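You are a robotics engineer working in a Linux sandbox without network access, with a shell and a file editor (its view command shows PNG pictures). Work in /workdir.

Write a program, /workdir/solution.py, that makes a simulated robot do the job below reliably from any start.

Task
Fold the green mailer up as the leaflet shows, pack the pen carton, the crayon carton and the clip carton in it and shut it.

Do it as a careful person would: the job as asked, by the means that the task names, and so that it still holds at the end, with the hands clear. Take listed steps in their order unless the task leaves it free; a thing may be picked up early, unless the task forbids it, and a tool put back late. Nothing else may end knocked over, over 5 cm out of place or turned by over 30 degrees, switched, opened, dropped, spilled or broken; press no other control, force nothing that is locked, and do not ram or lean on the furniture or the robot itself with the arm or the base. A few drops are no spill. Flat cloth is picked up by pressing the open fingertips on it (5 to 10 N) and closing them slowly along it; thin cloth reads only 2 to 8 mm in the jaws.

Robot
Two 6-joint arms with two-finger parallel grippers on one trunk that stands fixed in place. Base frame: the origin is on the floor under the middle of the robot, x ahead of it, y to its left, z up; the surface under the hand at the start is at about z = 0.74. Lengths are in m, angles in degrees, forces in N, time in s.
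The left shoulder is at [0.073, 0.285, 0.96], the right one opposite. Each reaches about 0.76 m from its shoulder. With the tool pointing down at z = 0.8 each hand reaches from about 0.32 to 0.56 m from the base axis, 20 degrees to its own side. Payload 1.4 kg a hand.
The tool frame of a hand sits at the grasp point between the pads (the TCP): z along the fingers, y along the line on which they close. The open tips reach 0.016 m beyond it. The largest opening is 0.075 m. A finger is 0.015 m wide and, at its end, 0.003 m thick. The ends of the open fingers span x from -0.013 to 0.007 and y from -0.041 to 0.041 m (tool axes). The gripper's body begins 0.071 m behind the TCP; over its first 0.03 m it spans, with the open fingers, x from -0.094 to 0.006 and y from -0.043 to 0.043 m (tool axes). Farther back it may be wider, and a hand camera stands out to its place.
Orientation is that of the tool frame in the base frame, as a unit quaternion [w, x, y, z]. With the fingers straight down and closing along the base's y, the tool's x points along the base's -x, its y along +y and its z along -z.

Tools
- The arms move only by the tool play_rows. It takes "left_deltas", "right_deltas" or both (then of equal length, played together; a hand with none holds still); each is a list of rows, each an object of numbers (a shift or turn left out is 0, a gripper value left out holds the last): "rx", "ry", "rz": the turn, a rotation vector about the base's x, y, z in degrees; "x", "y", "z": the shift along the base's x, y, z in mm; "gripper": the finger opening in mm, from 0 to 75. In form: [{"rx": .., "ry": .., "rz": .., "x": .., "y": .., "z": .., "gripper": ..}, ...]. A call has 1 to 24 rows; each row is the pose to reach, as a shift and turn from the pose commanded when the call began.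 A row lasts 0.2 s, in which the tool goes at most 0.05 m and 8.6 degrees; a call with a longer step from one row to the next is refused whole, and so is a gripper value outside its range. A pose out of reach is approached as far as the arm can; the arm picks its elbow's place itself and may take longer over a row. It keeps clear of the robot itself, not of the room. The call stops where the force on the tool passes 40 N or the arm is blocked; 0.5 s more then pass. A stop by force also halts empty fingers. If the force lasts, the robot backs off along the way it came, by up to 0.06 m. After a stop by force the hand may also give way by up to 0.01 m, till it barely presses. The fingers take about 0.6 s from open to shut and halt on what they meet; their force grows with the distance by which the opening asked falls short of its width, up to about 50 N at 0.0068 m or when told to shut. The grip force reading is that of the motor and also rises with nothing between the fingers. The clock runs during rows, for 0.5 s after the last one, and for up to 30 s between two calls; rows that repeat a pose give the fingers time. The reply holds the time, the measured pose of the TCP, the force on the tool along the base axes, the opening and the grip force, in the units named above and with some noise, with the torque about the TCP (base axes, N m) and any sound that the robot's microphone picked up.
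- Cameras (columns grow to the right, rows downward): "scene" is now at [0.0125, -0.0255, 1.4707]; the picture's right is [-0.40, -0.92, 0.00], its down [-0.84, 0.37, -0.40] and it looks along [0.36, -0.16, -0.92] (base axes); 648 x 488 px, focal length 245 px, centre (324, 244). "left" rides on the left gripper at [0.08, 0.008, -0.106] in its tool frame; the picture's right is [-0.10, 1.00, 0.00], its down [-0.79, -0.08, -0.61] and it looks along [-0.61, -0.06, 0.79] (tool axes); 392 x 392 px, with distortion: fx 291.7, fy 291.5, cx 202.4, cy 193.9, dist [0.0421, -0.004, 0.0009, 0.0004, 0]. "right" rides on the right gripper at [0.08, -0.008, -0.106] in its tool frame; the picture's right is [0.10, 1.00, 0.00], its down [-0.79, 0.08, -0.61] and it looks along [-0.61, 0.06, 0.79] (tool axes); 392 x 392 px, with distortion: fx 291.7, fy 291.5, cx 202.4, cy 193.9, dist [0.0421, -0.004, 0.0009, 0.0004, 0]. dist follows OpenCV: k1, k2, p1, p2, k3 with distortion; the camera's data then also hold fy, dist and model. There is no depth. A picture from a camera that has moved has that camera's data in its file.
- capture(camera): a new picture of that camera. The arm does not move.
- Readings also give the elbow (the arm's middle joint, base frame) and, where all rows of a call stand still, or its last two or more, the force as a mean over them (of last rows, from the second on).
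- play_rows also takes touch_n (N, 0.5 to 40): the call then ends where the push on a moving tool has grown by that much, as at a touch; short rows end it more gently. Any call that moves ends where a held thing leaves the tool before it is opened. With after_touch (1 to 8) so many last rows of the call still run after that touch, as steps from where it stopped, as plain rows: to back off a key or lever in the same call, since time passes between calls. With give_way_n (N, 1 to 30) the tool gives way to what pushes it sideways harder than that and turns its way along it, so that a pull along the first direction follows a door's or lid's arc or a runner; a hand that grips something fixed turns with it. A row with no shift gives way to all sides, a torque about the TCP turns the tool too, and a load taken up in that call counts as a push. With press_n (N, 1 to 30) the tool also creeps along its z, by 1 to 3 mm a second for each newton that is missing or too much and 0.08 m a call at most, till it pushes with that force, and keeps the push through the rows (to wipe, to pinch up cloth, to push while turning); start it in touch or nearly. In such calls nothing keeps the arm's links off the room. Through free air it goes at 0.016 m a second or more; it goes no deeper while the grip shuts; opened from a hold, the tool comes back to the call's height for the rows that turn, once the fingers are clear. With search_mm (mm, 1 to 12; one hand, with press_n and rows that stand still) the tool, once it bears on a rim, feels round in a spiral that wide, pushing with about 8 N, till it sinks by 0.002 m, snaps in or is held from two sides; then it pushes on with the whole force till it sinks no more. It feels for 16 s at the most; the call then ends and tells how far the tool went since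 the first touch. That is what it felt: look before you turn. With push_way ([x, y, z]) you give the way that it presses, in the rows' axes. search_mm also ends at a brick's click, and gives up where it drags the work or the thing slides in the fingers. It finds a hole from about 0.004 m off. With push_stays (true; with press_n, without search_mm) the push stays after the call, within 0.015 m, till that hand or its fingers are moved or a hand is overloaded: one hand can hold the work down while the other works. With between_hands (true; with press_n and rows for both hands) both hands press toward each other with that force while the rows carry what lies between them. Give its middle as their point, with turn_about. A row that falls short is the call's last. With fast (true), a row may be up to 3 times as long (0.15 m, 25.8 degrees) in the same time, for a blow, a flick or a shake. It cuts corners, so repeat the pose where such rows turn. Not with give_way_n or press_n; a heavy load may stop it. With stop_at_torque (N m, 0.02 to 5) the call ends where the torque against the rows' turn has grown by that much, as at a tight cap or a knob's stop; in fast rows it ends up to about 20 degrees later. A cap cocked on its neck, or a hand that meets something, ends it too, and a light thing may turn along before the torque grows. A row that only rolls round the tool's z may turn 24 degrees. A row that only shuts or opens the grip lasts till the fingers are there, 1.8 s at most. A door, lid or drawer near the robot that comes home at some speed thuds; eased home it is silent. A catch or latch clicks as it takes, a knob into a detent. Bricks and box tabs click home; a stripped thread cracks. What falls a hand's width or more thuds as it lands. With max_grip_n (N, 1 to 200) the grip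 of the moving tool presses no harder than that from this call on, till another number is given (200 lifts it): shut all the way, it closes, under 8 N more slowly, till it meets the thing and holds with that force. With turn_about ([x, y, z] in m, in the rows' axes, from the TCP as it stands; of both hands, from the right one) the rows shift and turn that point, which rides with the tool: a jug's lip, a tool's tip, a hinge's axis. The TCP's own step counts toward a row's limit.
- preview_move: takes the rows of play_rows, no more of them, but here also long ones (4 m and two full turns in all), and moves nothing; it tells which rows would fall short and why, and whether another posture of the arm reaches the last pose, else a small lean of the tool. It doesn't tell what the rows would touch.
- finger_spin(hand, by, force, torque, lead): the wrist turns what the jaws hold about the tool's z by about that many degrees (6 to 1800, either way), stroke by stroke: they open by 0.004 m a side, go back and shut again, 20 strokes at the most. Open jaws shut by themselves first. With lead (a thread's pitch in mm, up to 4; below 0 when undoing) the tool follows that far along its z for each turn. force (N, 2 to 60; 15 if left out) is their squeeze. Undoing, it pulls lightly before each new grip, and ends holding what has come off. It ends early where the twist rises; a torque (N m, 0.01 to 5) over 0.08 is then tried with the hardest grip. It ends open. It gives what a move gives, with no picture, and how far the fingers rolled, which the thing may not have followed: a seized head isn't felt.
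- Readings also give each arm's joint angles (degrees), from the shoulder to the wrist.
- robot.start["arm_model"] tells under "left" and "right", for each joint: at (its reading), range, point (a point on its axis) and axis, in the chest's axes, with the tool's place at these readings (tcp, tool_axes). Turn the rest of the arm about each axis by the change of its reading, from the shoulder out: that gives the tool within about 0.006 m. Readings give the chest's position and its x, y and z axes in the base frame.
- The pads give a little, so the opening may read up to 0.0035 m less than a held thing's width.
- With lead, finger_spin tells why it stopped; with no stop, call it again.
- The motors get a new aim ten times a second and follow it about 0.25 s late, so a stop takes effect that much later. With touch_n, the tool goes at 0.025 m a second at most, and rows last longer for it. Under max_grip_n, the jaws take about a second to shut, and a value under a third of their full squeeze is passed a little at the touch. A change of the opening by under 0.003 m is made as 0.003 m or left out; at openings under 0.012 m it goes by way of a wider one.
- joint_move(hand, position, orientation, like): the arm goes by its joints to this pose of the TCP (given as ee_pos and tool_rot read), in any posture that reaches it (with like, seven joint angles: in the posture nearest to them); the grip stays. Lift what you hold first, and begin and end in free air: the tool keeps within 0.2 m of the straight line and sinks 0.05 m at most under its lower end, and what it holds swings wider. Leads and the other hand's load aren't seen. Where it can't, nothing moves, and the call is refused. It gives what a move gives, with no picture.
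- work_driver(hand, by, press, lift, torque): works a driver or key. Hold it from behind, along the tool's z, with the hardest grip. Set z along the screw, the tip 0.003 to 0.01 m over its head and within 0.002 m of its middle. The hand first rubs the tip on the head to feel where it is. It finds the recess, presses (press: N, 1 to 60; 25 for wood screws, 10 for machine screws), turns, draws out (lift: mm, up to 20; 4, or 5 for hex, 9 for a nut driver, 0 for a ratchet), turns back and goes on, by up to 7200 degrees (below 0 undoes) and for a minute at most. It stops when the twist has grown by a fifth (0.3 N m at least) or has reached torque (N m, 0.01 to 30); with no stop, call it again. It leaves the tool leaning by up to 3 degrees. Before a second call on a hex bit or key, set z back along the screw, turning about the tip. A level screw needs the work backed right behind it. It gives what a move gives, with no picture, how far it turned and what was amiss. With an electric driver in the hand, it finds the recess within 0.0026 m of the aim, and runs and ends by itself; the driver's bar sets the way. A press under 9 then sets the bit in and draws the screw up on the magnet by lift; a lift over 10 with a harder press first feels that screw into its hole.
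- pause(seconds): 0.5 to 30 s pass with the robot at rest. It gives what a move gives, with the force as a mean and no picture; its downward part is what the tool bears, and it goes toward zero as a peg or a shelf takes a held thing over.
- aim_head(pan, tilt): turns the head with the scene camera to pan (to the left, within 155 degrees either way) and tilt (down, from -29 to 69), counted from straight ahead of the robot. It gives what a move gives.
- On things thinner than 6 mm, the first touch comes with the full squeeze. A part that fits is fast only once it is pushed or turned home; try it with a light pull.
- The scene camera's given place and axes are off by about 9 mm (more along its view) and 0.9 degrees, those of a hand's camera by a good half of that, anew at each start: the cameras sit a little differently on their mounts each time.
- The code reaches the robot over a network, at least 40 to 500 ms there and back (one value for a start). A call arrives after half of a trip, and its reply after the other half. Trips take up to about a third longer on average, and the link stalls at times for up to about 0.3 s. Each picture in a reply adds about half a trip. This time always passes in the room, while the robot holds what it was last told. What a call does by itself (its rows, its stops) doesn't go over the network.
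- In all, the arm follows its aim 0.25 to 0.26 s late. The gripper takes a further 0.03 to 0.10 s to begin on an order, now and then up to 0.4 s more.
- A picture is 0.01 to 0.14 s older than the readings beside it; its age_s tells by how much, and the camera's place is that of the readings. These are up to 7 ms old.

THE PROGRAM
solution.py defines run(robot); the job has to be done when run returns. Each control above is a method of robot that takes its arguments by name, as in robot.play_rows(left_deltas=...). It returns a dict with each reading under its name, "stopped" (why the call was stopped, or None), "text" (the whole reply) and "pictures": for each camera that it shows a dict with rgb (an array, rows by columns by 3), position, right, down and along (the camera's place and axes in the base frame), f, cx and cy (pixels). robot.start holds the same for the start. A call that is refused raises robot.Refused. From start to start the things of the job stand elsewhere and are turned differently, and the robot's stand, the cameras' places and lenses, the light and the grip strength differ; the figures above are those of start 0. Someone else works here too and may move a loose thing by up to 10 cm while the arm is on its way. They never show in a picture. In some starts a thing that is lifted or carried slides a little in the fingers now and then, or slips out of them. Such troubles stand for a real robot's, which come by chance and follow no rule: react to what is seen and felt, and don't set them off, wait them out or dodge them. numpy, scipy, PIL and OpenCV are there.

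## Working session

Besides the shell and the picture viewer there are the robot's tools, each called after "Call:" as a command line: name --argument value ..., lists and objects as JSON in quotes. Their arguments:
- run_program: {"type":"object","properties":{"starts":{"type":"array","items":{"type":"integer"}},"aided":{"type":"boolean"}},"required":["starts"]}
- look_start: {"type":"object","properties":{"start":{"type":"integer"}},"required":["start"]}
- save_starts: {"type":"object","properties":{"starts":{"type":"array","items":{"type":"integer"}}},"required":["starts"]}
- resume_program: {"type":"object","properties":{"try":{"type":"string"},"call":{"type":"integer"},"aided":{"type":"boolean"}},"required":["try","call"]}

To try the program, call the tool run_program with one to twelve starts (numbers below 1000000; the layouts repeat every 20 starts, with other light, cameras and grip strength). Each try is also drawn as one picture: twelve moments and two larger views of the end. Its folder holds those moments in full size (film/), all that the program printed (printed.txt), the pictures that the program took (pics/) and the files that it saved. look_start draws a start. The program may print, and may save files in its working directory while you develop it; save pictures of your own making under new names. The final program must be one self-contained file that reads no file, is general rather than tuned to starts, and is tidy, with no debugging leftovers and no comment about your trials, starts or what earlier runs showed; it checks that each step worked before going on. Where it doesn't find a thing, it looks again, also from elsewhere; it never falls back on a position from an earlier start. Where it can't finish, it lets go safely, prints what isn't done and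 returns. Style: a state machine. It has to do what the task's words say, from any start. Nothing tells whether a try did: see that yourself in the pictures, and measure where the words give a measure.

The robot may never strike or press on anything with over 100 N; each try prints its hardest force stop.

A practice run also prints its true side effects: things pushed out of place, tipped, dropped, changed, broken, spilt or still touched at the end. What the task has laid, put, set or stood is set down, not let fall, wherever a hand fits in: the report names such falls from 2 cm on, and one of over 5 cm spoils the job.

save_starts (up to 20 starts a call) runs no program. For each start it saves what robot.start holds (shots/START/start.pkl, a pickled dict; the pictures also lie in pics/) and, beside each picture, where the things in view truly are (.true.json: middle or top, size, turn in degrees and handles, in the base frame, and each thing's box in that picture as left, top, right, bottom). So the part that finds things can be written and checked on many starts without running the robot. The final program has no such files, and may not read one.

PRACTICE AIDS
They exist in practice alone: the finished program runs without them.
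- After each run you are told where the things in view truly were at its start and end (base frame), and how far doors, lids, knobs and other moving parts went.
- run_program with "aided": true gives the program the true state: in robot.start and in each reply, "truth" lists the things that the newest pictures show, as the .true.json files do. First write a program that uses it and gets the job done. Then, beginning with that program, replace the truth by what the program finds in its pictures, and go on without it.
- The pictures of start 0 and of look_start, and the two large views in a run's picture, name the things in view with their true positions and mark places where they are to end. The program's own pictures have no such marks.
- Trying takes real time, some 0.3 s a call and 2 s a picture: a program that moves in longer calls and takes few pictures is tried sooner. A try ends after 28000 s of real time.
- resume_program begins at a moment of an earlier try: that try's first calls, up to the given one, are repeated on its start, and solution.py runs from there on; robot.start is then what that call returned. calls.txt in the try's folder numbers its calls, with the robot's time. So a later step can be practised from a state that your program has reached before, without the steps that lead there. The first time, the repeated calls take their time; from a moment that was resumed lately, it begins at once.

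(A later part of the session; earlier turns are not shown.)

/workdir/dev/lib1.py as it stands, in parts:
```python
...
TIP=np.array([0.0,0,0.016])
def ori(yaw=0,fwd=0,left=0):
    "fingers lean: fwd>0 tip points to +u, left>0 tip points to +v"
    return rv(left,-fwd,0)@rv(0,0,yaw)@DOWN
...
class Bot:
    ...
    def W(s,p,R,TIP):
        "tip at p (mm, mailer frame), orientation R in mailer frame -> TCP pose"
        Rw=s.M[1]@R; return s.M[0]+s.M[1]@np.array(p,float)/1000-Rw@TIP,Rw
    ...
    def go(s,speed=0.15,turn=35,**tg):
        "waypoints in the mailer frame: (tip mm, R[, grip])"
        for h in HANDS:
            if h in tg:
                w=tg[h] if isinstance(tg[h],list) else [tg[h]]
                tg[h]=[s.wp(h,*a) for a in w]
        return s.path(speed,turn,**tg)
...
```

```bash
cd /workdir; ls -la . dev runs; cat dev/kin.py dev/model.py dev/lib1.py dev/e3.py
```

```text
.:
total 48
drwxr-xr-x  8 agent agent  4096 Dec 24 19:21 .
drwxr-xr-x 22 root  root   4096 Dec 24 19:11 ..
drwxr-xr-x  2 agent agent  4096 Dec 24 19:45 dev
drwxr-xr-x  2 agent agent  4096 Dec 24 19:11 pics
drwxr-xr-x 12 agent agent  4096 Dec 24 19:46 runs
drwxr-xr-x 22 agent agent  4096 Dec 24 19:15 shots
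-rw-r--r--  1 agent agent 11607 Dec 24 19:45 solution.py
drwxr-xr-x  3 agent agent  4096 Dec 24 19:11 start0
drwxr-xr-x  2 agent agent  4096 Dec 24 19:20 v

dev:
total 64
drwxr-xr-x 2 agent agent 4096 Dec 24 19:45 .
drwxr-xr-x 8 agent agent 4096 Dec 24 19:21 ..
-rw-r--r-- 1 agent agent 1738 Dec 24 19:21 e1.py
-rw-r--r-- 1 agent agent 1371 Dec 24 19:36 e2.py
-rw-r--r-- 1 agent agent 2299 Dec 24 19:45 e3.py
-rw-r--r-- 1 agent agent  964 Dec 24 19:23 geo.py
-rw-r--r-- 1 agent agent  724 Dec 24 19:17 k0.py
-rw-r--r-- 1 agent agent 1474 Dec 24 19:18 kin.py
-rw-r--r-- 1 agent agent 1739 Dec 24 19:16 lib0.py
-rw-r--r-- 1 agent agent 5719 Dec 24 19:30 lib1.py
-rw-r--r-- 1 agent agent 2115 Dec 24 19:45 model.py
-rw-r--r-- 1 agent agent  681 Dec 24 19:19 sheet.py
-rw-r--r-- 1 agent agent 1212 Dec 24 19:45 show.py
-rw-r--r-- 1 agent agent  659 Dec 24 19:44 t.py
-rw-r--r-- 1 agent agent  608 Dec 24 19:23 true_poses.npy

runs:
total 48
drwxr-xr-x 12 agent agent 4096 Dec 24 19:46 .
drwxr-xr-x  8 agent agent 4096 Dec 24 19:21 ..
drwxr-xr-x  3 agent agent 4096 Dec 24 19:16 002_start8
drwxr-xr-x  4 agent agent 4096 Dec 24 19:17 003_start8
drwxr-xr-x  4 agent agent 4096 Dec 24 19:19 004_start10
drwxr-xr-x  4 agent agent 4096 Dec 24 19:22 005_start8
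drwxr-xr-x  4 agent agent 4096 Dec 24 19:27 006_start8
drwxr-xr-x  4 agent agent 4096 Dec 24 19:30 007_start8
drwxr-xr-x  4 agent agent 4096 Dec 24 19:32 008_start8
drwxr-xr-x  4 agent agent 4096 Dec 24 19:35 009_start8
drwxr-xr-x  4 agent agent 4096 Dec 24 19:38 010_start8
drwxr-xr-x  4 agent agent 4096 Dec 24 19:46 011_start13
import numpy as np
from scipy.spatial.transform import Rotation as Rot
PT=np.array([[0,0,0],[0.02,0,0],[0.02,0,0.264],[-0.04,0,0.509],[-0.04,0,0.583],[-0.04,0,0.6183]])
TCP0=np.array([0.004,0,0.7494])
LO=np.radians([-148,-88,2,-88,2,-118]);HI=np.radians([173,118,175,88,178,118])
Q0=np.radians([0,0,0,0,90,0])
def axrot(a,t):
    K=np.array([[0,-a[2],a[1]],[a[2],0,-a[0]],[-a[1],a[0],0]])
    return np.eye(3)+np.sin(t)*K+(1-np.cos(t))*K@K
def fk(h,q,full=False):
    s=-1 if h=='left' else 1
    AX=np.array([[0,0,s],[0,1,0],[0,1,0],[0,1,0],[s,0,0],[0,0,s]],float)
    R=np.eye(3);t=np.array([0.06,-0.3*s,0.96]);P=[];A=[]
    for j in range(6):
        pj=R@PT[j]+t;P.append(pj);A.append(R@AX[j])
        R=R@axrot(AX[j],q[j]-Q0[j]);t=pj-R@PT[j]
    p=R@TCP0+t
    if full: return p,R,np.array(P),np.array(A)
    return p,R
def jac(h,q):
    p,R,P,A=fk(h,q,True)
    return p,R,np.vstack([np.cross(A,p-P).T,A.T])
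def ik(h,p,R,q=None):
    if q is None:
        s=-1 if h=='left' else 1
        a=np.arctan2(p[1]+0.3*s,p[0]-0.06)*s
        q=np.array([a,0.6,1.5,1.0,1.57,a])
    q=np.array(q,float)
    for it in range(60):
        pp,RR,J=jac(h,q)
        e=np.r_[p-pp,Rot.from_matrix(R@RR.T).as_rotvec()]
        W=np.array([1,1,1,.2,.2,.2])
        if np.linalg.norm(e*W)<1e-5:break
        Jw=J*W[:,None]
        dq=np.linalg.solve(Jw.T@Jw+1e-4*np.eye(6),Jw.T@(e*W))
        dq*=min(1,0.4/np.abs(dq).max())
        q=np.clip(q+dq,LO,HI)
    return q,np.linalg.norm(e*W)
import numpy as np
from scipy.spatial.transform import Rotation as Rot
MID=1.5
# name: parent, hinge point (u,v), hinge axis (u,v), outline in flat coordinates
def _panels():
    P={'base':(None,None,None,[(-56.5,-103.4),(56.5,-103.4),(56.5,103.4),(-56.5,103.4)])}
    notch=[(-129.3+10*np.sin(a),10*np.cos(a)) for a in np.linspace(0,np.pi,5)]
    P['front wall']=('base',(-56.5,0),(0,1),[(-56.5,-100),(-56.5,100),(-129.3,100)]+notch+[(-129.3,-100)])
    P['back wall']=('base',(56.5,0),(0,-1),[(56.5,-100),(129.5,-100),(129.5,100),(56.5,100)])
    P['lid']=('back wall',(129.5,0),(0,-1),[(129.5,-92),(239.3,-92),(239.3,92),(129.5,92)])
    P['tuck']=('lid',(239.3,0),(0,-1),[(239.3,-87),(285,-87),(295,-84.3),(302.3,-77),(305,-67),(305,67),(302.3,77),(295,84.3),(285,87),(239.3,87)])
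    for side,s in(('left',1),('right',-1)):
        m=lambda pts:[(u,s*v) for u,v in pts]
        for end,e in(('front',-1),('back',1)):
            P[f'{side} {end} ear']=(f'{end} wall',(0,s*100),(s,0),m([(e*u,v) for u,v in[(60,100),(127.3,100),(127.3,128),(113,150.5),(63,150.5),(60,147)]]))
        P[f'{side} outer wall']=('base',(0,s*103.4),(s,0),m([(-56.5,103.4),(56.5,103.4),(56.5,176.4),(-56.5,176.4)]))
        P[f'{side} wall top']=(f'{side} outer wall',(0,s*176.4),(s,0),m([(-53,176.4),(53,176.4),(53,183.1),(-53,183.1)]))
        P[f'{side} inner wall']=(f'{side} wall top',(0,s*183.1),(s,0),m([(-53,183.1),(53,183.1),(49.5,252.5),(-49.5,252.5)]))
        P[f'{side} lid wing']=('lid',(0,s*92),(s,0),m([(131,92),(234,92),(210,154),(178,154),(158,138),(143,120),(134,104)]))
    return P
PANELS=_panels()
def frames(ang):
    "panel -> (R,t) taking flat coordinates to folded ones"
    F={'base':(np.eye(3),np.zeros(3))}
    for n,(par,pt,ax,_) in PANELS.items():
        if par is None: continue
        R=Rot.from_rotvec(np.radians(ang.get(n,0))*np.array([ax[0],ax[1],0.])).as_matrix();c=np.array([pt[0],pt[1],MID])
        Rp,tp=F[par];F[n]=(Rp@R,Rp@(c-R@c)+tp)
    return F
def on(panel,ang,p,R=None):
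    Rp,tp=frames(ang)[panel]
    return Rp@np.array(p,float)+tp if R is None else (Rp@np.array(p,float)+tp,Rp@R)
import numpy as np, pickle
from scipy.spatial.transform import Rotation as Rot
np.set_printoptions(precision=1,suppress=True,linewidth=170)
def q2R(q): return Rot.from_quat([q[1],q[2],q[3],q[0]]).as_matrix()
def R2q(R):
    x,y,z,w=Rot.from_matrix(R).as_quat(); return [float(w),float(x),float(y),float(z)]
def rv(*v): return Rot.from_rotvec(np.radians(v)).as_matrix()
DOWN=np.diag([-1.,1.,-1.])
TIP=np.array([0.0,0,0.016])
def ori(yaw=0,fwd=0,left=0):
    "fingers lean: fwd>0 tip points to +u, left>0 tip points to +v"
    return rv(left,-fwd,0)@rv(0,0,yaw)@DOWN
HANDS=('left','right');KP=np.array([80,80,80,10,10,10.])
class Short(Exception): pass
class Bot:
    def __init__(s,robot):
        s.r=robot; s.last=robot.start; s.log=[]
        s.cmd={h:s.read(h) for h in HANDS}
        s.q={h:np.radians(np.delete(s.last[h+'_joint angles'],2)) for h in HANDS}
        s.M=(np.array([0,0,0.74]),np.eye(3)); s.truth={}; s.grip={h:75 for h in HANDS}; s.T={h:TIP.copy() for h in HANDS}
    def read(s,h): return np.array(s.last[h+'_ee_pos']),q2R(s.last[h+'_tool_rot'])
    def set_truth(s,tr):
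        s.truth={t['name'].replace('green mailer ','').replace('green mailer','base'):t for t in tr}
    def frame_from_truth(s):
        t=s.truth['base']; s.M=(np.array(t['centre'][:2]+[0.74]),rv(0,0,t['yaw']+90))
    def W(s,p,R,TIP):
        "tip at p (mm, mailer frame), orientation R in mailer frame -> TCP pose"
        Rw=s.M[1]@R; return s.M[0]+s.M[1]@np.array(p,float)/1000-Rw@TIP,Rw
    def tip(s,h):
        p,R=s.read(h); return s.M[1].T@(p+R@s.T[h]-s.M[0])*1000
    def force(s,h): return s.M[1].T@np.array(s.last[h+'_ft_force'])
    def path(s,speed=0.15,turn=35,**tg):
        "tg: hand -> list of (p,R[,grip]) TCP waypoints, equal length"
        opts={k:tg.pop(k) for k in list(tg) if k not in HANDS}
        cur={h:s.cmd[h]+(s.grip[h],) for h in tg}; rows={h:[] for h in tg}
        K=len(next(iter(tg.values())))
        for k in range(K):
            n=1
            for h in tg:
                w=tg[h][k];p0,R0,g0=cur[h]
                n=max(n,np.linalg.norm(w[0]-p0)/(speed*0.2),np.degrees(Rot.from_matrix(w[1]@R0.T).magnitude())/(turn*0.2))
            n=int(np.ceil(n))
            for h in tg:
                w=tg[h][k];p0,R0,g0=cur[h];g=w[2] if len(w)>2 else g0
                TIP=s.T[h];om=Rot.from_matrix(w[1]@R0.T).as_rotvec()
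                ts=[(i+1)/n for i in range(n)]
                if k==K-1 and n>2: ts=ts[:-1]+[1-0.4/n,1-0.1/n,1]
                for t in ts:
                    R=Rot.from_rotvec(om*t).as_matrix()@R0
                    tp=(p0+R0@TIP)*(1-t)+(w[0]+w[1]@TIP)*t
                    rows[h].append((tp-R@TIP,R,g))
                cur[h]=(w[0],w[1],g)
        for h in tg:
            q=s.q[h]
            for i,(p,R,g) in enumerate(rows[h]):
                q,e=ik(h,p,R,q)
                if e>5e-4: raise Short(f'{h} row {i}/{len(rows[h])} ik {np.degrees(q)} e={e:.4f}')
        N=len(next(iter(rows.values())))
        per=int(np.ceil(N/np.ceil(N/24)))
        for a in range(0,N,per):
            kw={}
            for h in tg:
                pc,Rc=s.cmd[h];out=[]
                for p,R,g in rows[h][a:a+per]:
                    d=(p-pc)*1000; r=np.degrees(Rot.from_matrix(R@Rc.T).as_rotvec())
                    out.append({k:float(v) for k,v in dict(x=d[0],y=d[1],z=d[2],rx=r[0],ry=r[1],rz=r[2],gripper=g).items()})
                kw[h+'_deltas']=out; s.cmd[h]=(p,R); s.grip[h]=g
            s.last=s.r.play_rows(**kw,**opts)
            for h in HANDS: s.q[h]=np.radians(np.delete(s.last[h+'_joint angles'],2))
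            odd={k:v for k,v in s.last.items() if k not in s.r.start and 'allow' not in k and 'mean' not in k and k!='truth'}
            if odd or s.last['stopped']: print('  !!',odd,s.last['stopped'])
            if s.last['stopped'] or any('hand' in k for k in odd):
                for h in tg: s.cmd[h]=s.read(h)
                break
        return s.last
    def go(s,speed=0.15,turn=35,**tg):
        "waypoints in the mailer frame: (tip mm, R[, grip])"
        for h in HANDS:
            if h in tg:
                w=tg[h] if isinstance(tg[h],list) else [tg[h]]
                tg[h]=[s.wp(h,*a) for a in w]
        return s.path(speed,turn,**tg)
    def wp(s,h,p,R,g=None,F=None):
        TIP=s.T[h];p,R=s.W(p,R,TIP)
        if F is not None:
            q,e=ik(h,p,R,s.q[h]);_,_,J=jac(h,q);F=s.M[1]@np.array(F,float)
            p,R=fk(h,q+J.T@np.r_[F,np.cross(R@TIP,F)]/KP)
        return (p,R) if g is None else (p,R,g)
    def settle(s,h,p,R,g=None,n=3,tol=1.0,off=None):
        p=np.array(p,float);off=np.zeros(3) if off is None else off
        for i in range(n+1):
            s.go(**{h:(p+off,R,g)},speed=0.1 if i==0 else 0.03)
            e=p-s.tip(h)
            if np.linalg.norm(e)<tol or i==n: break
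            off=off+e*0.9
        return off
    def see(s,tag='',cams=('scene',)):
        tr={}
        for c in cams:
            r=s.r.capture(camera=c)
            s.log.append((tag,c,r['pictures'][c],r.get('truth'),dict(s.last,pictures=None),dict(s.cmd)))
            for t in r.get('truth',[]): tr[t['name']]=t
        s.set_truth(tr.values())
        ab=lambda n:''.join(w[0] for w in n.split()) if n!='lid' else 'lid'
        b=s.truth.get('base')
        print(tag,'|',' '.join(f"{ab(n)}={t['now']:.0f}" for n,t in sorted(s.truth.items()) if 'now' in t and abs(t['now'])>1.5),'| base',(s.M[1].T@(np.array(b['centre'])-s.M[0])*1000,b['yaw'],b['tilt']) if b else None,
          '| L',s.tip('left'),s.force('left'),'R',s.tip('right'),s.force('right'))
    def save(s): pickle.dump(s.log,open('log.pkl','wb'))
def run(robot):
    b=Bot(robot)
    try: job(b)
    except Short as e: print('SHORT',e)
    b.save()
def peel(b,h,edge,inward,length,R,g,T,top=45,N=5.5):
    edge=np.array([edge[0],edge[1],0.]);d=np.array([inward[0],inward[1],0.]);up=np.array([0,0,1.])
    b.T[h]=np.array(T)
    b.go(**{h:(edge-15*d+45*up,R,g)})
    b.settle(h,edge-7*d+9*up,R,n=2)
    b.go(**{h:[(edge-6*d+2*up,R,g,-3*up),(edge-6*d+2*up,R,g,-3*up),(edge-d+2*up,R,g,N*d-3*up),(edge-d+2*up,R,g,N*d-3*up)]},speed=0.03)
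    b.see('engaged',(h,))
    w=[]
    for t in np.radians(np.arange(0,top+1,5)):
        rad=-d*np.cos(t)+up*np.sin(t);tan=d*np.sin(t)+up*np.cos(t)
        w.append((edge+length*d+(length-2)*rad+2*up,R,g,-(N-.5)*rad+2.5*tan))
    b.go(**{h:w},speed=0.025)
    b.see('peeled',(h,))
    t=np.radians(top)
    b.go(**{h:[(edge+length*d+(length+14)*(-d*np.cos(t-.2)+up*np.sin(t-.2)),R,g),(edge-20*d+20*up,R,g)]},speed=0.06)
    b.see('let go',(h,))
def job(b):
    b.set_truth(b.r.start['truth']); b.frame_from_truth()
    L=ori(0,25,-20)
    b.go(left=((-35,40,120),L,0),right=((120,-175,120),ori(0,25,10),60))
    b.go(left=((-35,40,10),L))
    b.go(left=((-35,40,6),L,0,(0,0,-25)),speed=0.04)
    peel(b,'right',(194,-154),(0,1),62,ori(0,20,10),60,(0,-.03,.016),N=4.5)
    R=ori(0,0,45)
    b.T['right']=np.array((0,-.02,.016))
    b.go(right=[((192,-180,20),R,40),((192,-170,7),R,40)])
    b.go(right=[((192,-140,7),R,40),((192,-122,12),R,40)],speed=0.04)
    b.see('under',('scene','right'))
    b.T['right']=np.array((0,0,.016))
    Rl=ori(0,0,90);pl=(192,-92-28,1.5)
    A={'right lid wing':45}
    b.go(right=on('right lid wing',A,pl,Rl)+(12,),speed=0.03)
    b.go(right=on('right lid wing',A,pl,Rl)+(0,),speed=0.03)
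    b.see('gripped',('scene','right'));print(b.last['right_gripper_width'])
    for seg in ([(t,t) for t in range(0,46,5)],[(t,45) for t in range(50,91,5)],[(t,45) for t in range(95,131,5)],[(t,45) for t in range(135,161,5)]):
        b.go(right=[on('right lid wing',dict(A,**{'back wall':bw,'lid':ph-bw}),pl,Rl) for bw,ph in seg],speed=0.04)
        b.see(f'carry {seg[-1]}',('scene',))
    b.go(right=[on('right lid wing',dict(A,**{'back wall':bw,'lid':45-bw}),pl,Rl) for bw in range(155,84,-5)],speed=0.05)
    p,R=on('right lid wing',dict(A,**{'back wall':85,'lid':-40}),pl,Rl)
    b.go(right=[(p,R,40),(p,R,40),(p,R,40),(p-R[:,2]*60,R,40)],speed=0.05)
    b.see('free',('scene','right'))
```

View /workdir/start0/pics/000_scene.png

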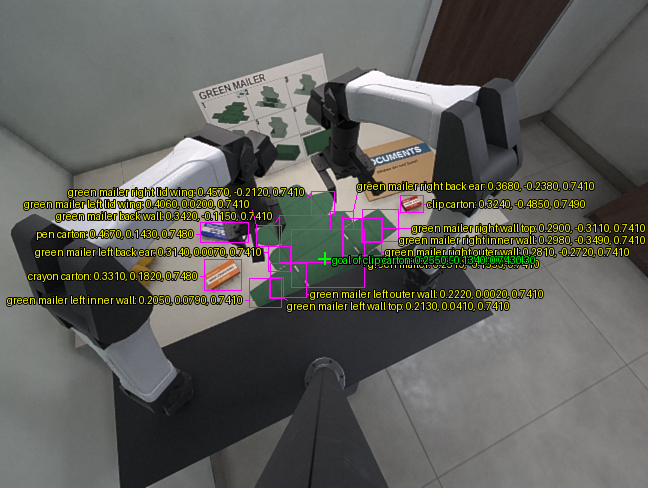

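```bash
cd /workdir; ls v pics runs/004_start10 runs/004_start10/pics runs/003_start8/pics; cat dev/show.py dev/geo.py; python3 -c "
import numpy as np
np.set_printoptions(precision=3,suppress=True)
a=np.load('dev/true_poses.npy');a[:,2]=np.degrees(a[:,2]);print(a)"; cat shots/13/pics/000_scene.true.json | head -c 3000
```

```text
pics:

runs/003_start8/pics:
000_left.json
000_left.png
000_right.json
000_right.png
000_scene.json
000_scene.png
002_scene.json
002_scene.png
004_right.json
004_right.png
006_right.json
006_right.png
009_right.json
009_right.png
011_right.json
011_right.png
013_right.json
013_right.png
015_right.json
015_right.png
018_right.json
018_right.png
020_right.json
020_right.png
022_right.json
022_right.png
025_right.json
025_right.png
027_right.json
027_right.png

runs/004_start10:
calls.txt
film
film.png
pics
printed.txt
solution.py

runs/004_start10/pics:
000_left.json
000_left.png
000_right.json
000_right.png
000_scene.json
000_scene.png
002_scene.json
002_scene.png
005_right.json
005_right.png
008_right.json
008_right.png
010_right.json
010_right.png
012_right.json
012_right.png
015_right.json
015_right.png
017_right.json
017_right.png
019_right.json
019_right.png
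022_right.json
022_right.png
024_right.json
024_right.png
029_left.json
029_left.png
032_left.json
032_left.png
034_left.json
034_left.png
036_left.json
036_left.png
040_left.json
040_left.png
041_right.json
041_right.png
044_left.json
044_left.png
046_left.json
046_left.png

v:
a.png
all0.png
all1.png
b.png
z0.png
import sys,glob,json
from PIL import Image,ImageDraw
# show.py [run] [first] [last] : contact sheet of a run's pictures, scene cropped about the mailer
runs=sorted(glob.glob('runs/*'),key=lambda s:int(s.split('/')[1].split('_')[0]))
a=sys.argv[1:]
run=runs[-1] if not a or a[0]=='-' else glob.glob(f'runs/{a[0]}_*')[0]
fs=[f for f in sorted(glob.glob(run+'/pics/*.png')) if '/000_' not in f]
if len(a)>1: fs=eval('fs['+a[1]+']') if ':' in a[1] else [fs[int(i)] for i in a[1].split(',')]
import numpy as np
S=int(a[2]) if len(a)>2 else 440
cols=min(len(fs),max(1,1800//S));ims=[]
for f in fs:
    im=Image.open(f).convert('RGB')
    if im.width==im.height: im=im.rotate(180)
    else:
        c=json.load(open(f.replace('.png','.json')));X=np.array([0.37,0,0.8])-c['position'];z=X@c['along']
        u=c['cx']+c['f']*(X@c['right'])/z;v=c['cy']+c['f']*(X@c['down'])/z;r=c['f']*0.36
        im=im.crop((int(u-r),int(v-r),int(u+r),int(v+r)))
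    im=im.resize((S,S),Image.LANCZOS);ImageDraw.Draw(im).text((3,3),f.split('/')[-1],fill=(255,0,0));ims.append(im)
W=Image.new('RGB',(cols*S,((len(ims)+cols-1)//cols)*S))
for j,im in enumerate(ims): W.paste(im,((j%cols)*S,(j//cols)*S))
W.save('v/a.png');print(run,len(fs))
import json,numpy as np,cv2
from scipy.spatial.transform import Rotation as Rot
def loadcam(f):
    c=json.load(open(f.replace('.png','.json')))
    c={k:(np.array(v) if isinstance(v,list) else v) for k,v in c.items()}
    c['rgb']=cv2.imread(f)[:,:,::-1].copy(); return c
def camRt(c):
    R=np.c_[c['right'],c['down'],c['along']];u,s,v=np.linalg.svd(R);return u@v,np.array(c['position'],float)
def proj(c,P,R=None,t=None):
    if R is None: R,t=camRt(c)
    X=(np.asarray(P,float)-t)@R
    z=np.maximum(X[...,2],1e-3)
    x=X[...,0]/z;y=X[...,1]/z
    if 'dist' in c:
        k1,k2,p1,p2,k3=c['dist'];r2=np.minimum(x*x+y*y,3);k=1+k1*r2+k2*r2*r2
        x,y=x*k+2*p1*x*y+p2*(r2+2*x*x),y*k+p1*(r2+2*y*y)+2*p2*x*y
    return np.stack([c['f']*x+c['cx'],c.get('fy',c['f'])*y+c['cy']],-1)
def m2w(pose,P):
    c,s=np.cos(pose[2]),np.sin(pose[2]);P=np.asarray(P,float)
    return np.stack([pose[0]+c*P[...,0]-s*P[...,1],pose[1]+s*P[...,0]+c*P[...,1],P[...,2]+0.74],-1)
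[[  0.251  -0.135  12.27 ]
 [  0.28   -0.107   1.473]
 [  0.311   0.058   9.527]
 [  0.359   0.006   3.212]
 [  0.368   0.064   5.41 ]
 [  0.351  -0.099  -0.93 ]
 [  0.314  -0.077 -19.244]
 [  0.343  -0.058   1.872]
 [  0.373  -0.047   4.201]
 [  0.443  -0.155  -5.555]
 [  0.284  -0.033   2.196]
 [  0.285  -0.03   -2.517]
 [  0.339  -0.076  -7.686]
 [  0.344   0.01    0.082]
 [  0.297  -0.086 -15.663]
 [  0.338  -0.034   7.408]
 [  0.274   0.012 -17.965]
 [  0.393  -0.078   0.302]
 [  0.39   -0.095  -5.559]
 [  0.271  -0.072  -5.566]]
{"time_s": 0.0, "things": [{"name": "green mailer", "centre": [0.344, 0.01, 0.741], "size": [0.206, 0.113, 0.003], "yaw": -90.0, "tilt": 0, "foot_top_z": [0.74, 0.743], "box": [275, 249, 360, 291]}, {"name": "pen carton", "centre": [0.496, 0.235, 0.748], "size": [0.15, 0.045, 0.016], "yaw": -101.0, "tilt": 0, "foot_top_z": [0.74, 0.756], "box": [215, 211, 254, 229]}, {"name": "green mailer inside", "top": [0.348, 0.01, 0.743], "size": [0.162, 0.086], "yaw": -90.0}, {"name": "crayon carton", "centre": [0.382, 0.333, 0.748], "size": [0.095, 0.052, 0.016], "yaw": -97.0, "tilt": 0, "foot_top_z": [0.74, 0.756], "box": [167, 242, 212, 267]}, {"name": "clip carton", "centre": [0.391, -0.336, 0.749], "size": [0.062, 0.04, 0.018], "yaw": -61.0, "tilt": 0, "foot_top_z": [0.74, 0.758], "box": [437, 240, 467, 265]}, {"name": "green mailer left outer wall", "centre": [0.344, 0.15, 0.741], "moves": "turns", "axis": [1.0, 0.0, 0.0], "pivot": [0.344, 0.113, 0.741], "now": -0.0, "shut_open": [90.0, 0.0], "box": [244, 248, 278, 291]}, {"name": "green mailer right front ear", "centre": [0.253, -0.116, 0.741], "handles": [[0.257, -0.135, 0.741]], "moves": "turns", "axis": [-1.0, 0.0, 0.0], "pivot": [0.251, -0.09, 0.741], "now": -0.0, "shut_open": [90.0, 0.0],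 "box": [358, 292, 382, 320]}, {"name": "green mailer left front ear", "centre": [0.253, 0.135, 0.741], "handles": [[0.257, 0.154, 0.741]], "moves": "turns", "axis": [1.0, 0.0, 0.0], "pivot": [0.251, 0.109, 0.741], "now": -0.0, "shut_open": [90.0, 0.0], "box": [252, 292, 276, 320]}, {"name": "green mailer left wall top", "centre": [0.344, 0.189, 0.741], "moves": "turns", "axis": [1.0, 0.0, 0.0], "pivot": [0.344, 0.186, 0.741], "now": 0.0, "shut_open": [90.0, 0.0], "box": [242, 250, 249, 289]}, {"name": "green mailer front wall", "centre": [0.252, 0.01, 0.741], "moves": "turns", "axis": [0.0, 1.0, 0.0], "pivot": [0.288, 0.01, 0.741], "now": 0.0, "shut_open": [90.0, 0.0], "box": [273, 290, 360, 321]}, {"name": "green mailer left inner wall", "centre": [0.344, 0.229, 0.741], "handles": [[0.344, 0.257, 0.741]], "moves": "turns", "axis": [1.0, 0.0, 0.0], "pivot": [0.344, 0.193, 0.741], "now": 0.0, "shut_open": [90.0, 0.0], "box": [212, 250, 247, 289]}, {"name": "green mailer right outer wall", "centre": [0.344, -0.13, 0.741], "moves": "turns", "axis": [-1.0, 0.0, 0.0], "pivot": [0.344, -0.094, 0.741], "now": -0.0, "shut_open": [90.0, 0.0], "box": [357, 249, 390, 292]}, {"name": "green mailer right wall top", "centre": [0.345, -0.17, 0.741], "moves": "turns", "axis": [-1.0, 0.0, 0.0], "pivot": [0.345, -0.167, 0.741], "now": 0.0, "shut_open": [90.0, 0.0]}, {"name": "green mailer left back ear", "centre": [0.436, 0.135, 0.741], "handles": [[0.432, 0.154, 0.741]], "moves": "turns", "axis": [1.0, 0.0, 0.0], "pivot": [0.438, 0.11, 0.741], "now": 0.0, "shut_open": [90.0, 0.0], "box": [259, 226, 281, 248]}, {"name": "green mailer right inner wall", "centre": [0.345, -0.21, 0.741], "handles": [[0.345, -0.238, 0.741]], "moves"
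```

```bash
cd /workdir; python3 dev/show.py 004 0:18 300; cat runs/004_start10/printed.txt | head -40; python3 - <<'E'
import json
t=json.load(open('shots/13/pics/000_scene.true.json'))
for x in t['things']:
    x.pop('box',None);print(x)
E
```

```text
runs/004_start10 18
[0.6073, 0.0059, 1.0295] None
[0.6023, 0.003, 0.9019] None
[0.6068, 0.0063, 0.847] None
[0.6041, -0.0921, 1.0055] None
[0.6036, -0.0928, 0.9371] None
[0.6077, -0.0927, 0.8466] None
[0.6055, -0.1965, 1.0073] None
[0.6057, -0.1967, 0.9359] None
[0.6074, -0.1954, 0.8425] None
time: 29.5
left_ee_pos: [0.3584, 0.2525, 0.932]
left_tool_rot: [0.239, 0.664, 0.667, -0.238]
left_ft_force: [-2.2, -0.3, -0.7]
left_torque: [0.03, 0.01, 0.06]
left_gripper_width: 0.075
left_grasp_force: 0.0
left_joint angles: [-4.7, 8.4, 0.0, 108.9, 66.2, 50.6, -95.6]
left_elbow: [0.118, 0.3048, 1.2208]
right_ee_pos: [0.3346, -0.0776, 0.9]
right_tool_rot: [-0.004, 0.0, 1.0, -0.001]
right_ft_force: [0.5, -0.3, 0.1]
right_torque: [-0.06, -0.01, 0.03]
right_gripper_width: 0.0399
right_grasp_force: 0.1
right_joint angles: [34.8, 28.0, 0.0, 87.9, 64.5, 89.8, 34.8]
right_elbow: [0.178, -0.2179, 1.193]
left joints allow a turn about the tool's z of: [20.0, -220.0]
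chest position: [-0.0, -0.0001, 0.96]
chest axes: [[1.0, 0.0, 0.0], [0.0, 1.0, 0.0], [0.0, 0.0, 1.0]]
head pan, tilt: [-8.2, 58.1]
time: 31.5
left_ee_pos: [0.3585, 0.252, 0.9319]
left_tool_rot: [0.24, 0.664, 0.667, -0.238]
left_ft_force: [-1.6, -0.8, 0.3]
left_torque: [0.01, 0.0, 0.02]
left_gripper_width: 0.075
left_grasp_force: 0.0
left_joint angles: [-4.5, 8.4, 0.0, 108.9, 66.2, 50.6, -95.6]
left_elbow: [0.118, 0.3048, 1.2208]
right_ee_pos: [0.335, -0.0769, 0.8982]
{'name': 'green mailer', 'centre': [0.344, 0.01, 0.741], 'size': [0.206, 0.113, 0.003], 'yaw': -90.0, 'tilt': 0, 'foot_top_z': [0.74, 0.743]}
{'name': 'pen carton', 'centre': [0.496, 0.235, 0.748], 'size': [0.15, 0.045, 0.016], 'yaw': -101.0, 'tilt': 0, 'foot_top_z': [0.74, 0.756]}
{'name': 'green mailer inside', 'top': [0.348, 0.01, 0.743], 'size': [0.162, 0.086], 'yaw': -90.0}
{'name': 'crayon carton', 'centre': [0.382, 0.333, 0.748], 'size': [0.095, 0.052, 0.016], 'yaw': -97.0, 'tilt': 0, 'foot_top_z': [0.74, 0.756]}
{'name': 'clip carton', 'centre': [0.391, -0.336, 0.749], 'size': [0.062, 0.04, 0.018], 'yaw': -61.0, 'tilt': 0, 'foot_top_z': [0.74, 0.758]}
{'name': 'green mailer left outer wall', 'centre': [0.344, 0.15, 0.741], 'moves': 'turns', 'axis': [1.0, 0.0, 0.0], 'pivot': [0.344, 0.113, 0.741], 'now': -0.0, 'shut_open': [90.0, 0.0]}
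{'name': 'green mailer right front ear', 'centre': [0.253, -0.116, 0.741], 'handles': [[0.257, -0.135, 0.741]], 'moves': 'turns', 'axis': [-1.0, 0.0, 0.0], 'pivot': [0.251, -0.09, 0.741], 'now': -0.0, 'shut_open': [90.0, 0.0]}
{'name': 'green mailer left front ear', 'centre': [0.253, 0.135, 0.741], 'handles': [[0.257, 0.154, 0.741]], 'moves': 'turns', 'axis': [1.0, 0.0, 0.0], 'pivot': [0.251, 0.109, 0.741], 'now': -0.0, 'shut_open': [90.0, 0.0]}
{'name': 'green mailer left wall top', 'centre': [0.344, 0.189, 0.741], 'moves': 'turns', 'axis': [1.0, 0.0, 0.0], 'pivot': [0.344, 0.186, 0.741], 'now': 0.0, 'shut_open': [90.0, 0.0]}
{'name': 'green mailer front wall', 'centre': [0.252, 0.01, 0.741], 'moves': 'turns', 'axis': [0.0, 1.0, 0.0], 'pivot': [0.288, 0.01, 0.741], 'now': 0.0, 'shut_open': [90.0, 0.0]}
{'name': 'green mailer left inner wall', 'centre': [0.344, 0.229, 0.741], 'handles': [[0.344, 0.257, 0.741]], 'moves': 'turns', 'axis': [1.0, 0.0, 0.0], 'pivot': [0.344, 0.193, 0.741], 'now': 0.0, 'shut_open': [90.0, 0.0]}
{'name': 'green mailer right outer wall', 'centre': [0.344, -0.13, 0.741], 'moves': 'turns', 'axis': [-1.0, 0.0, 0.0], 'pivot': [0.344, -0.094, 0.741], 'now': -0.0, 'shut_open': [90.0, 0.0]}
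{'name': 'green mailer right wall top', 'centre': [0.345, -0.17, 0.741], 'moves': 'turns', 'axis': [-1.0, 0.0, 0.0], 'pivot': [0.345, -0.167, 0.741], 'now': 0.0, 'shut_open': [90.0, 0.0]}
{'name': 'green mailer left back ear', 'centre': [0.436, 0.135, 0.741], 'handles': [[0.432, 0.154, 0.741]], 'moves': 'turns', 'axis': [1.0, 0.0, 0.0], 'pivot': [0.438, 0.11, 0.741], 'now': 0.0, 'shut_open': [90.0, 0.0]}
{'name': 'green mailer right inner wall', 'centre': [0.345, -0.21, 0.741], 'handles': [[0.345, -0.238, 0.741]], 'moves': 'turns', 'axis': [-1.0, 0.0, 0.0], 'pivot': [0.345, -0.174, 0.741], 'now': 0.0, 'shut_open': [90.0, 0.0]}
{'name': 'green mailer right back ear', 'centre': [0.436, -0.116, 0.741], 'handles': [[0.432, -0.135, 0.741]], 'moves': 'turns', 'axis': [-1.0, 0.0, 0.0], 'pivot': [0.438, -0.09, 0.741], 'now': 0.0, 'shut_open': [90.0, 0.0]}
```

View /workdir/v/a.png

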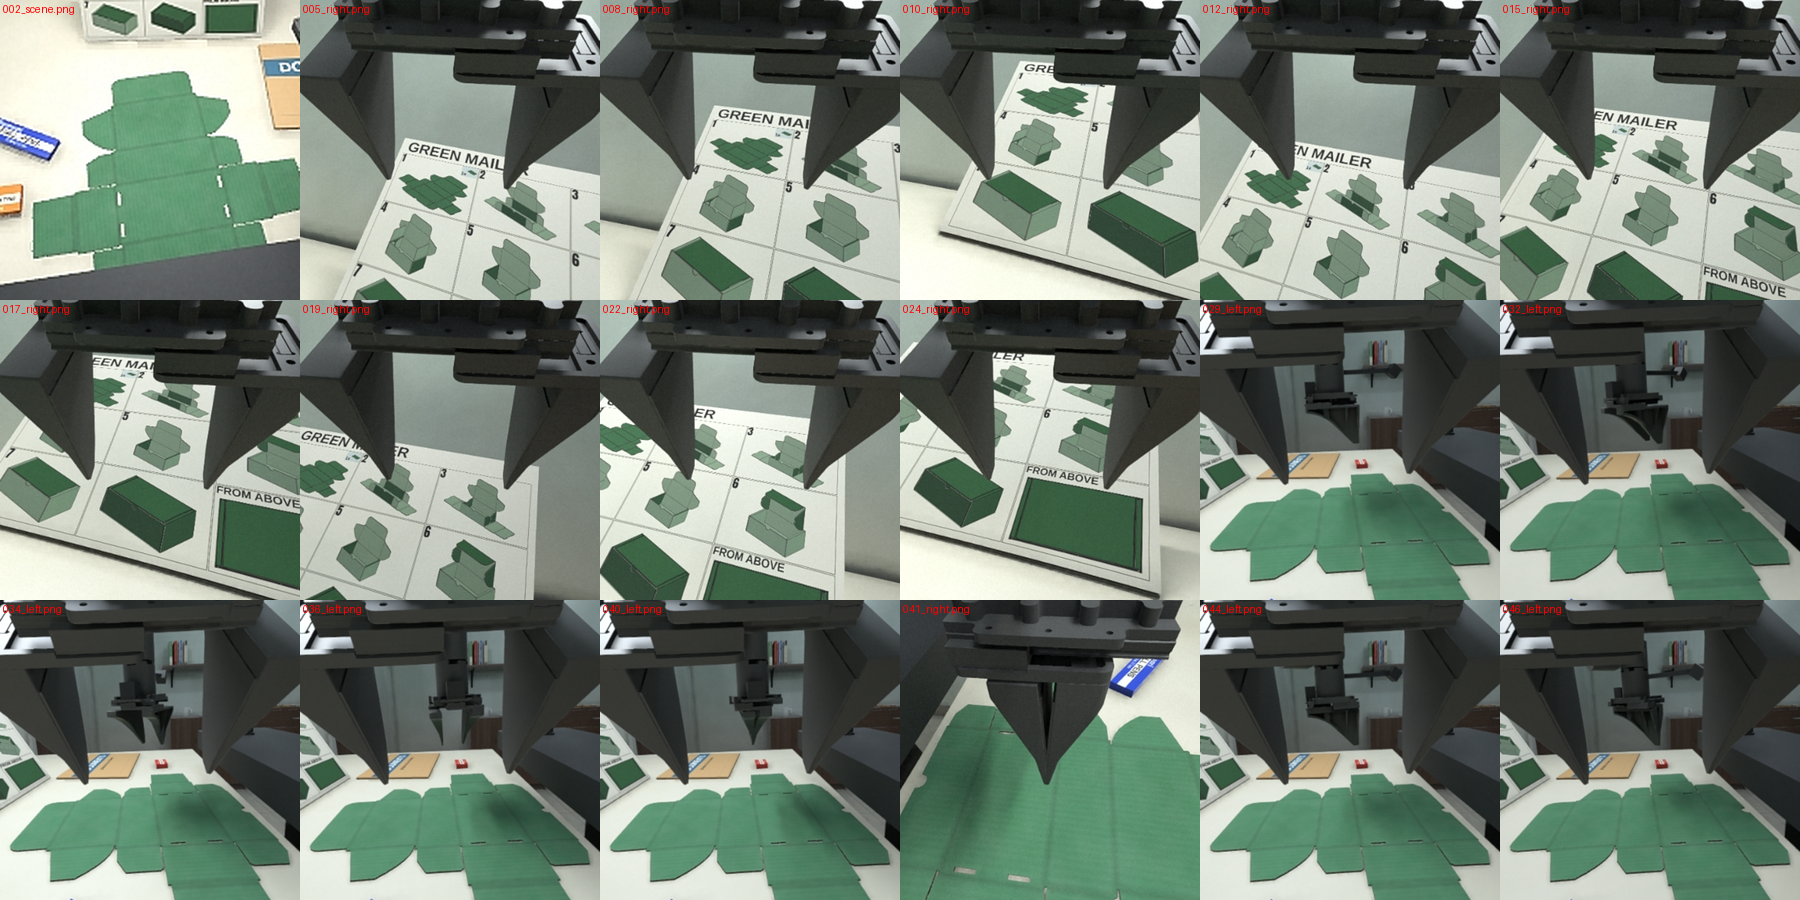

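```bash
cd /workdir; head -20 runs/011_start13/calls.txt | cut -c1-200; cat runs/011_start13/printed.txt | head -8 | cut -c1-400
cat > dev/e4.py <<'E'
def job(b):
    import time
    b.M=(np.array([0,0,0.74]),np.eye(3))
    b.go(left=((250,330,250),ori(0,0,0)),right=((250,-330,250),ori(0,0,0)))
    def prev(h,pts):
        pc,Rc=b.cmd[h];out=[]
        for p,R in pts:
            p,R=b.W(p,R,TIP);d=(p-pc)*1000; r=np.degrees(Rot.from_matrix(R@Rc.T).as_rotvec())
            out.append({k:float(v) for k,v in dict(x=d[0],y=d[1],z=d[2],rx=r[0],ry=r[1],rz=r[2]).items()})
        return b.r.preview_move(**{h+'_deltas':out})
    for o in[(0,0,0),(0,25,0),(0,25,20),(90,10,0),(90,40,0),(90,40,30),(90,25,30),(-90,0,45),(0,45,0)]:
      for y in(-150,-50):
        R=ori(*o)
        r=prev('right',[((400,y,120),R)]+[((x,y,5),R) for x in range(400,170,-10)])
        print(o,y,r['text'][:420].replace('\n',' | '))
E
cat dev/kin.py dev/model.py dev/lib1.py dev/e4.py > solution.py
```

```text
1 2.8 s play_rows
2 4.1 s play_rows
3 5.0 s play_rows
4 6.8 s play_rows
5 7.9 s play_rows
6 8.9 s play_rows
7 11.8 s play_rows
8 12.0 s capture
9 15.7 s play_rows
10 15.9 s capture
11 18.6 s play_rows
12 18.8 s capture
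13 20.9 s play_rows
14 23.4 s play_rows
15 23.6 s capture
16 23.8 s capture
17 24.9 s play_rows
18 26.0 s play_rows
19 26.2 s capture
20 26.4 s capture
  !! {'left hand out of reach, approached as far as the arm can': "row 3 (row 3: the arm would meet the robot's body; short by 0.01 m and 0.0 degrees)"} None
  !! {'left hand out of reach, approached as far as the arm can': "row 1 (row 1: the arm would meet the robot's body; short by 0.007 m and 1.0 degrees)"} None
engaged |  | base (array([-2.,  7.,  1.]), -89.0, 0) | L [-35.   39.6  50.6] [-0.2  0.2  0.7] R [ 190.  -138.7    5.2] [-2.7 -2.4  3.2]
peeled |  | base (array([-1., 12.,  1.]), -88.0, 0) | L [-35.   39.6  50.5] [-0.4  0.8  1.4] R [ 190.7 -105.5   40.6] [-0.8 -1.2 -0.7]
let go |  | base (array([-1., 12.,  1.]), -88.0, 0) | L [-35.   39.6  50.5] [-0.9  1.7  0.7] R [ 193.9 -172.3   20.5] [1.7 0.4 0.4]
under |  | base (array([-1., 12.,  1.]), -88.0, 0) | L [-35.   39.6  50.4] [0.3 0.6 0.9] R [ 191.7 -124.4   13.6] [-1.4 -0.3  0.2]
gripped |  | base (array([-1., 12.,  1.]), -88.0, 0) | L [-35.   39.6  50.4] [0.6 0.7 1.4] R [ 193.7 -111.9   26.6] [-2.3 -0.4 -0.2]
0.0
```

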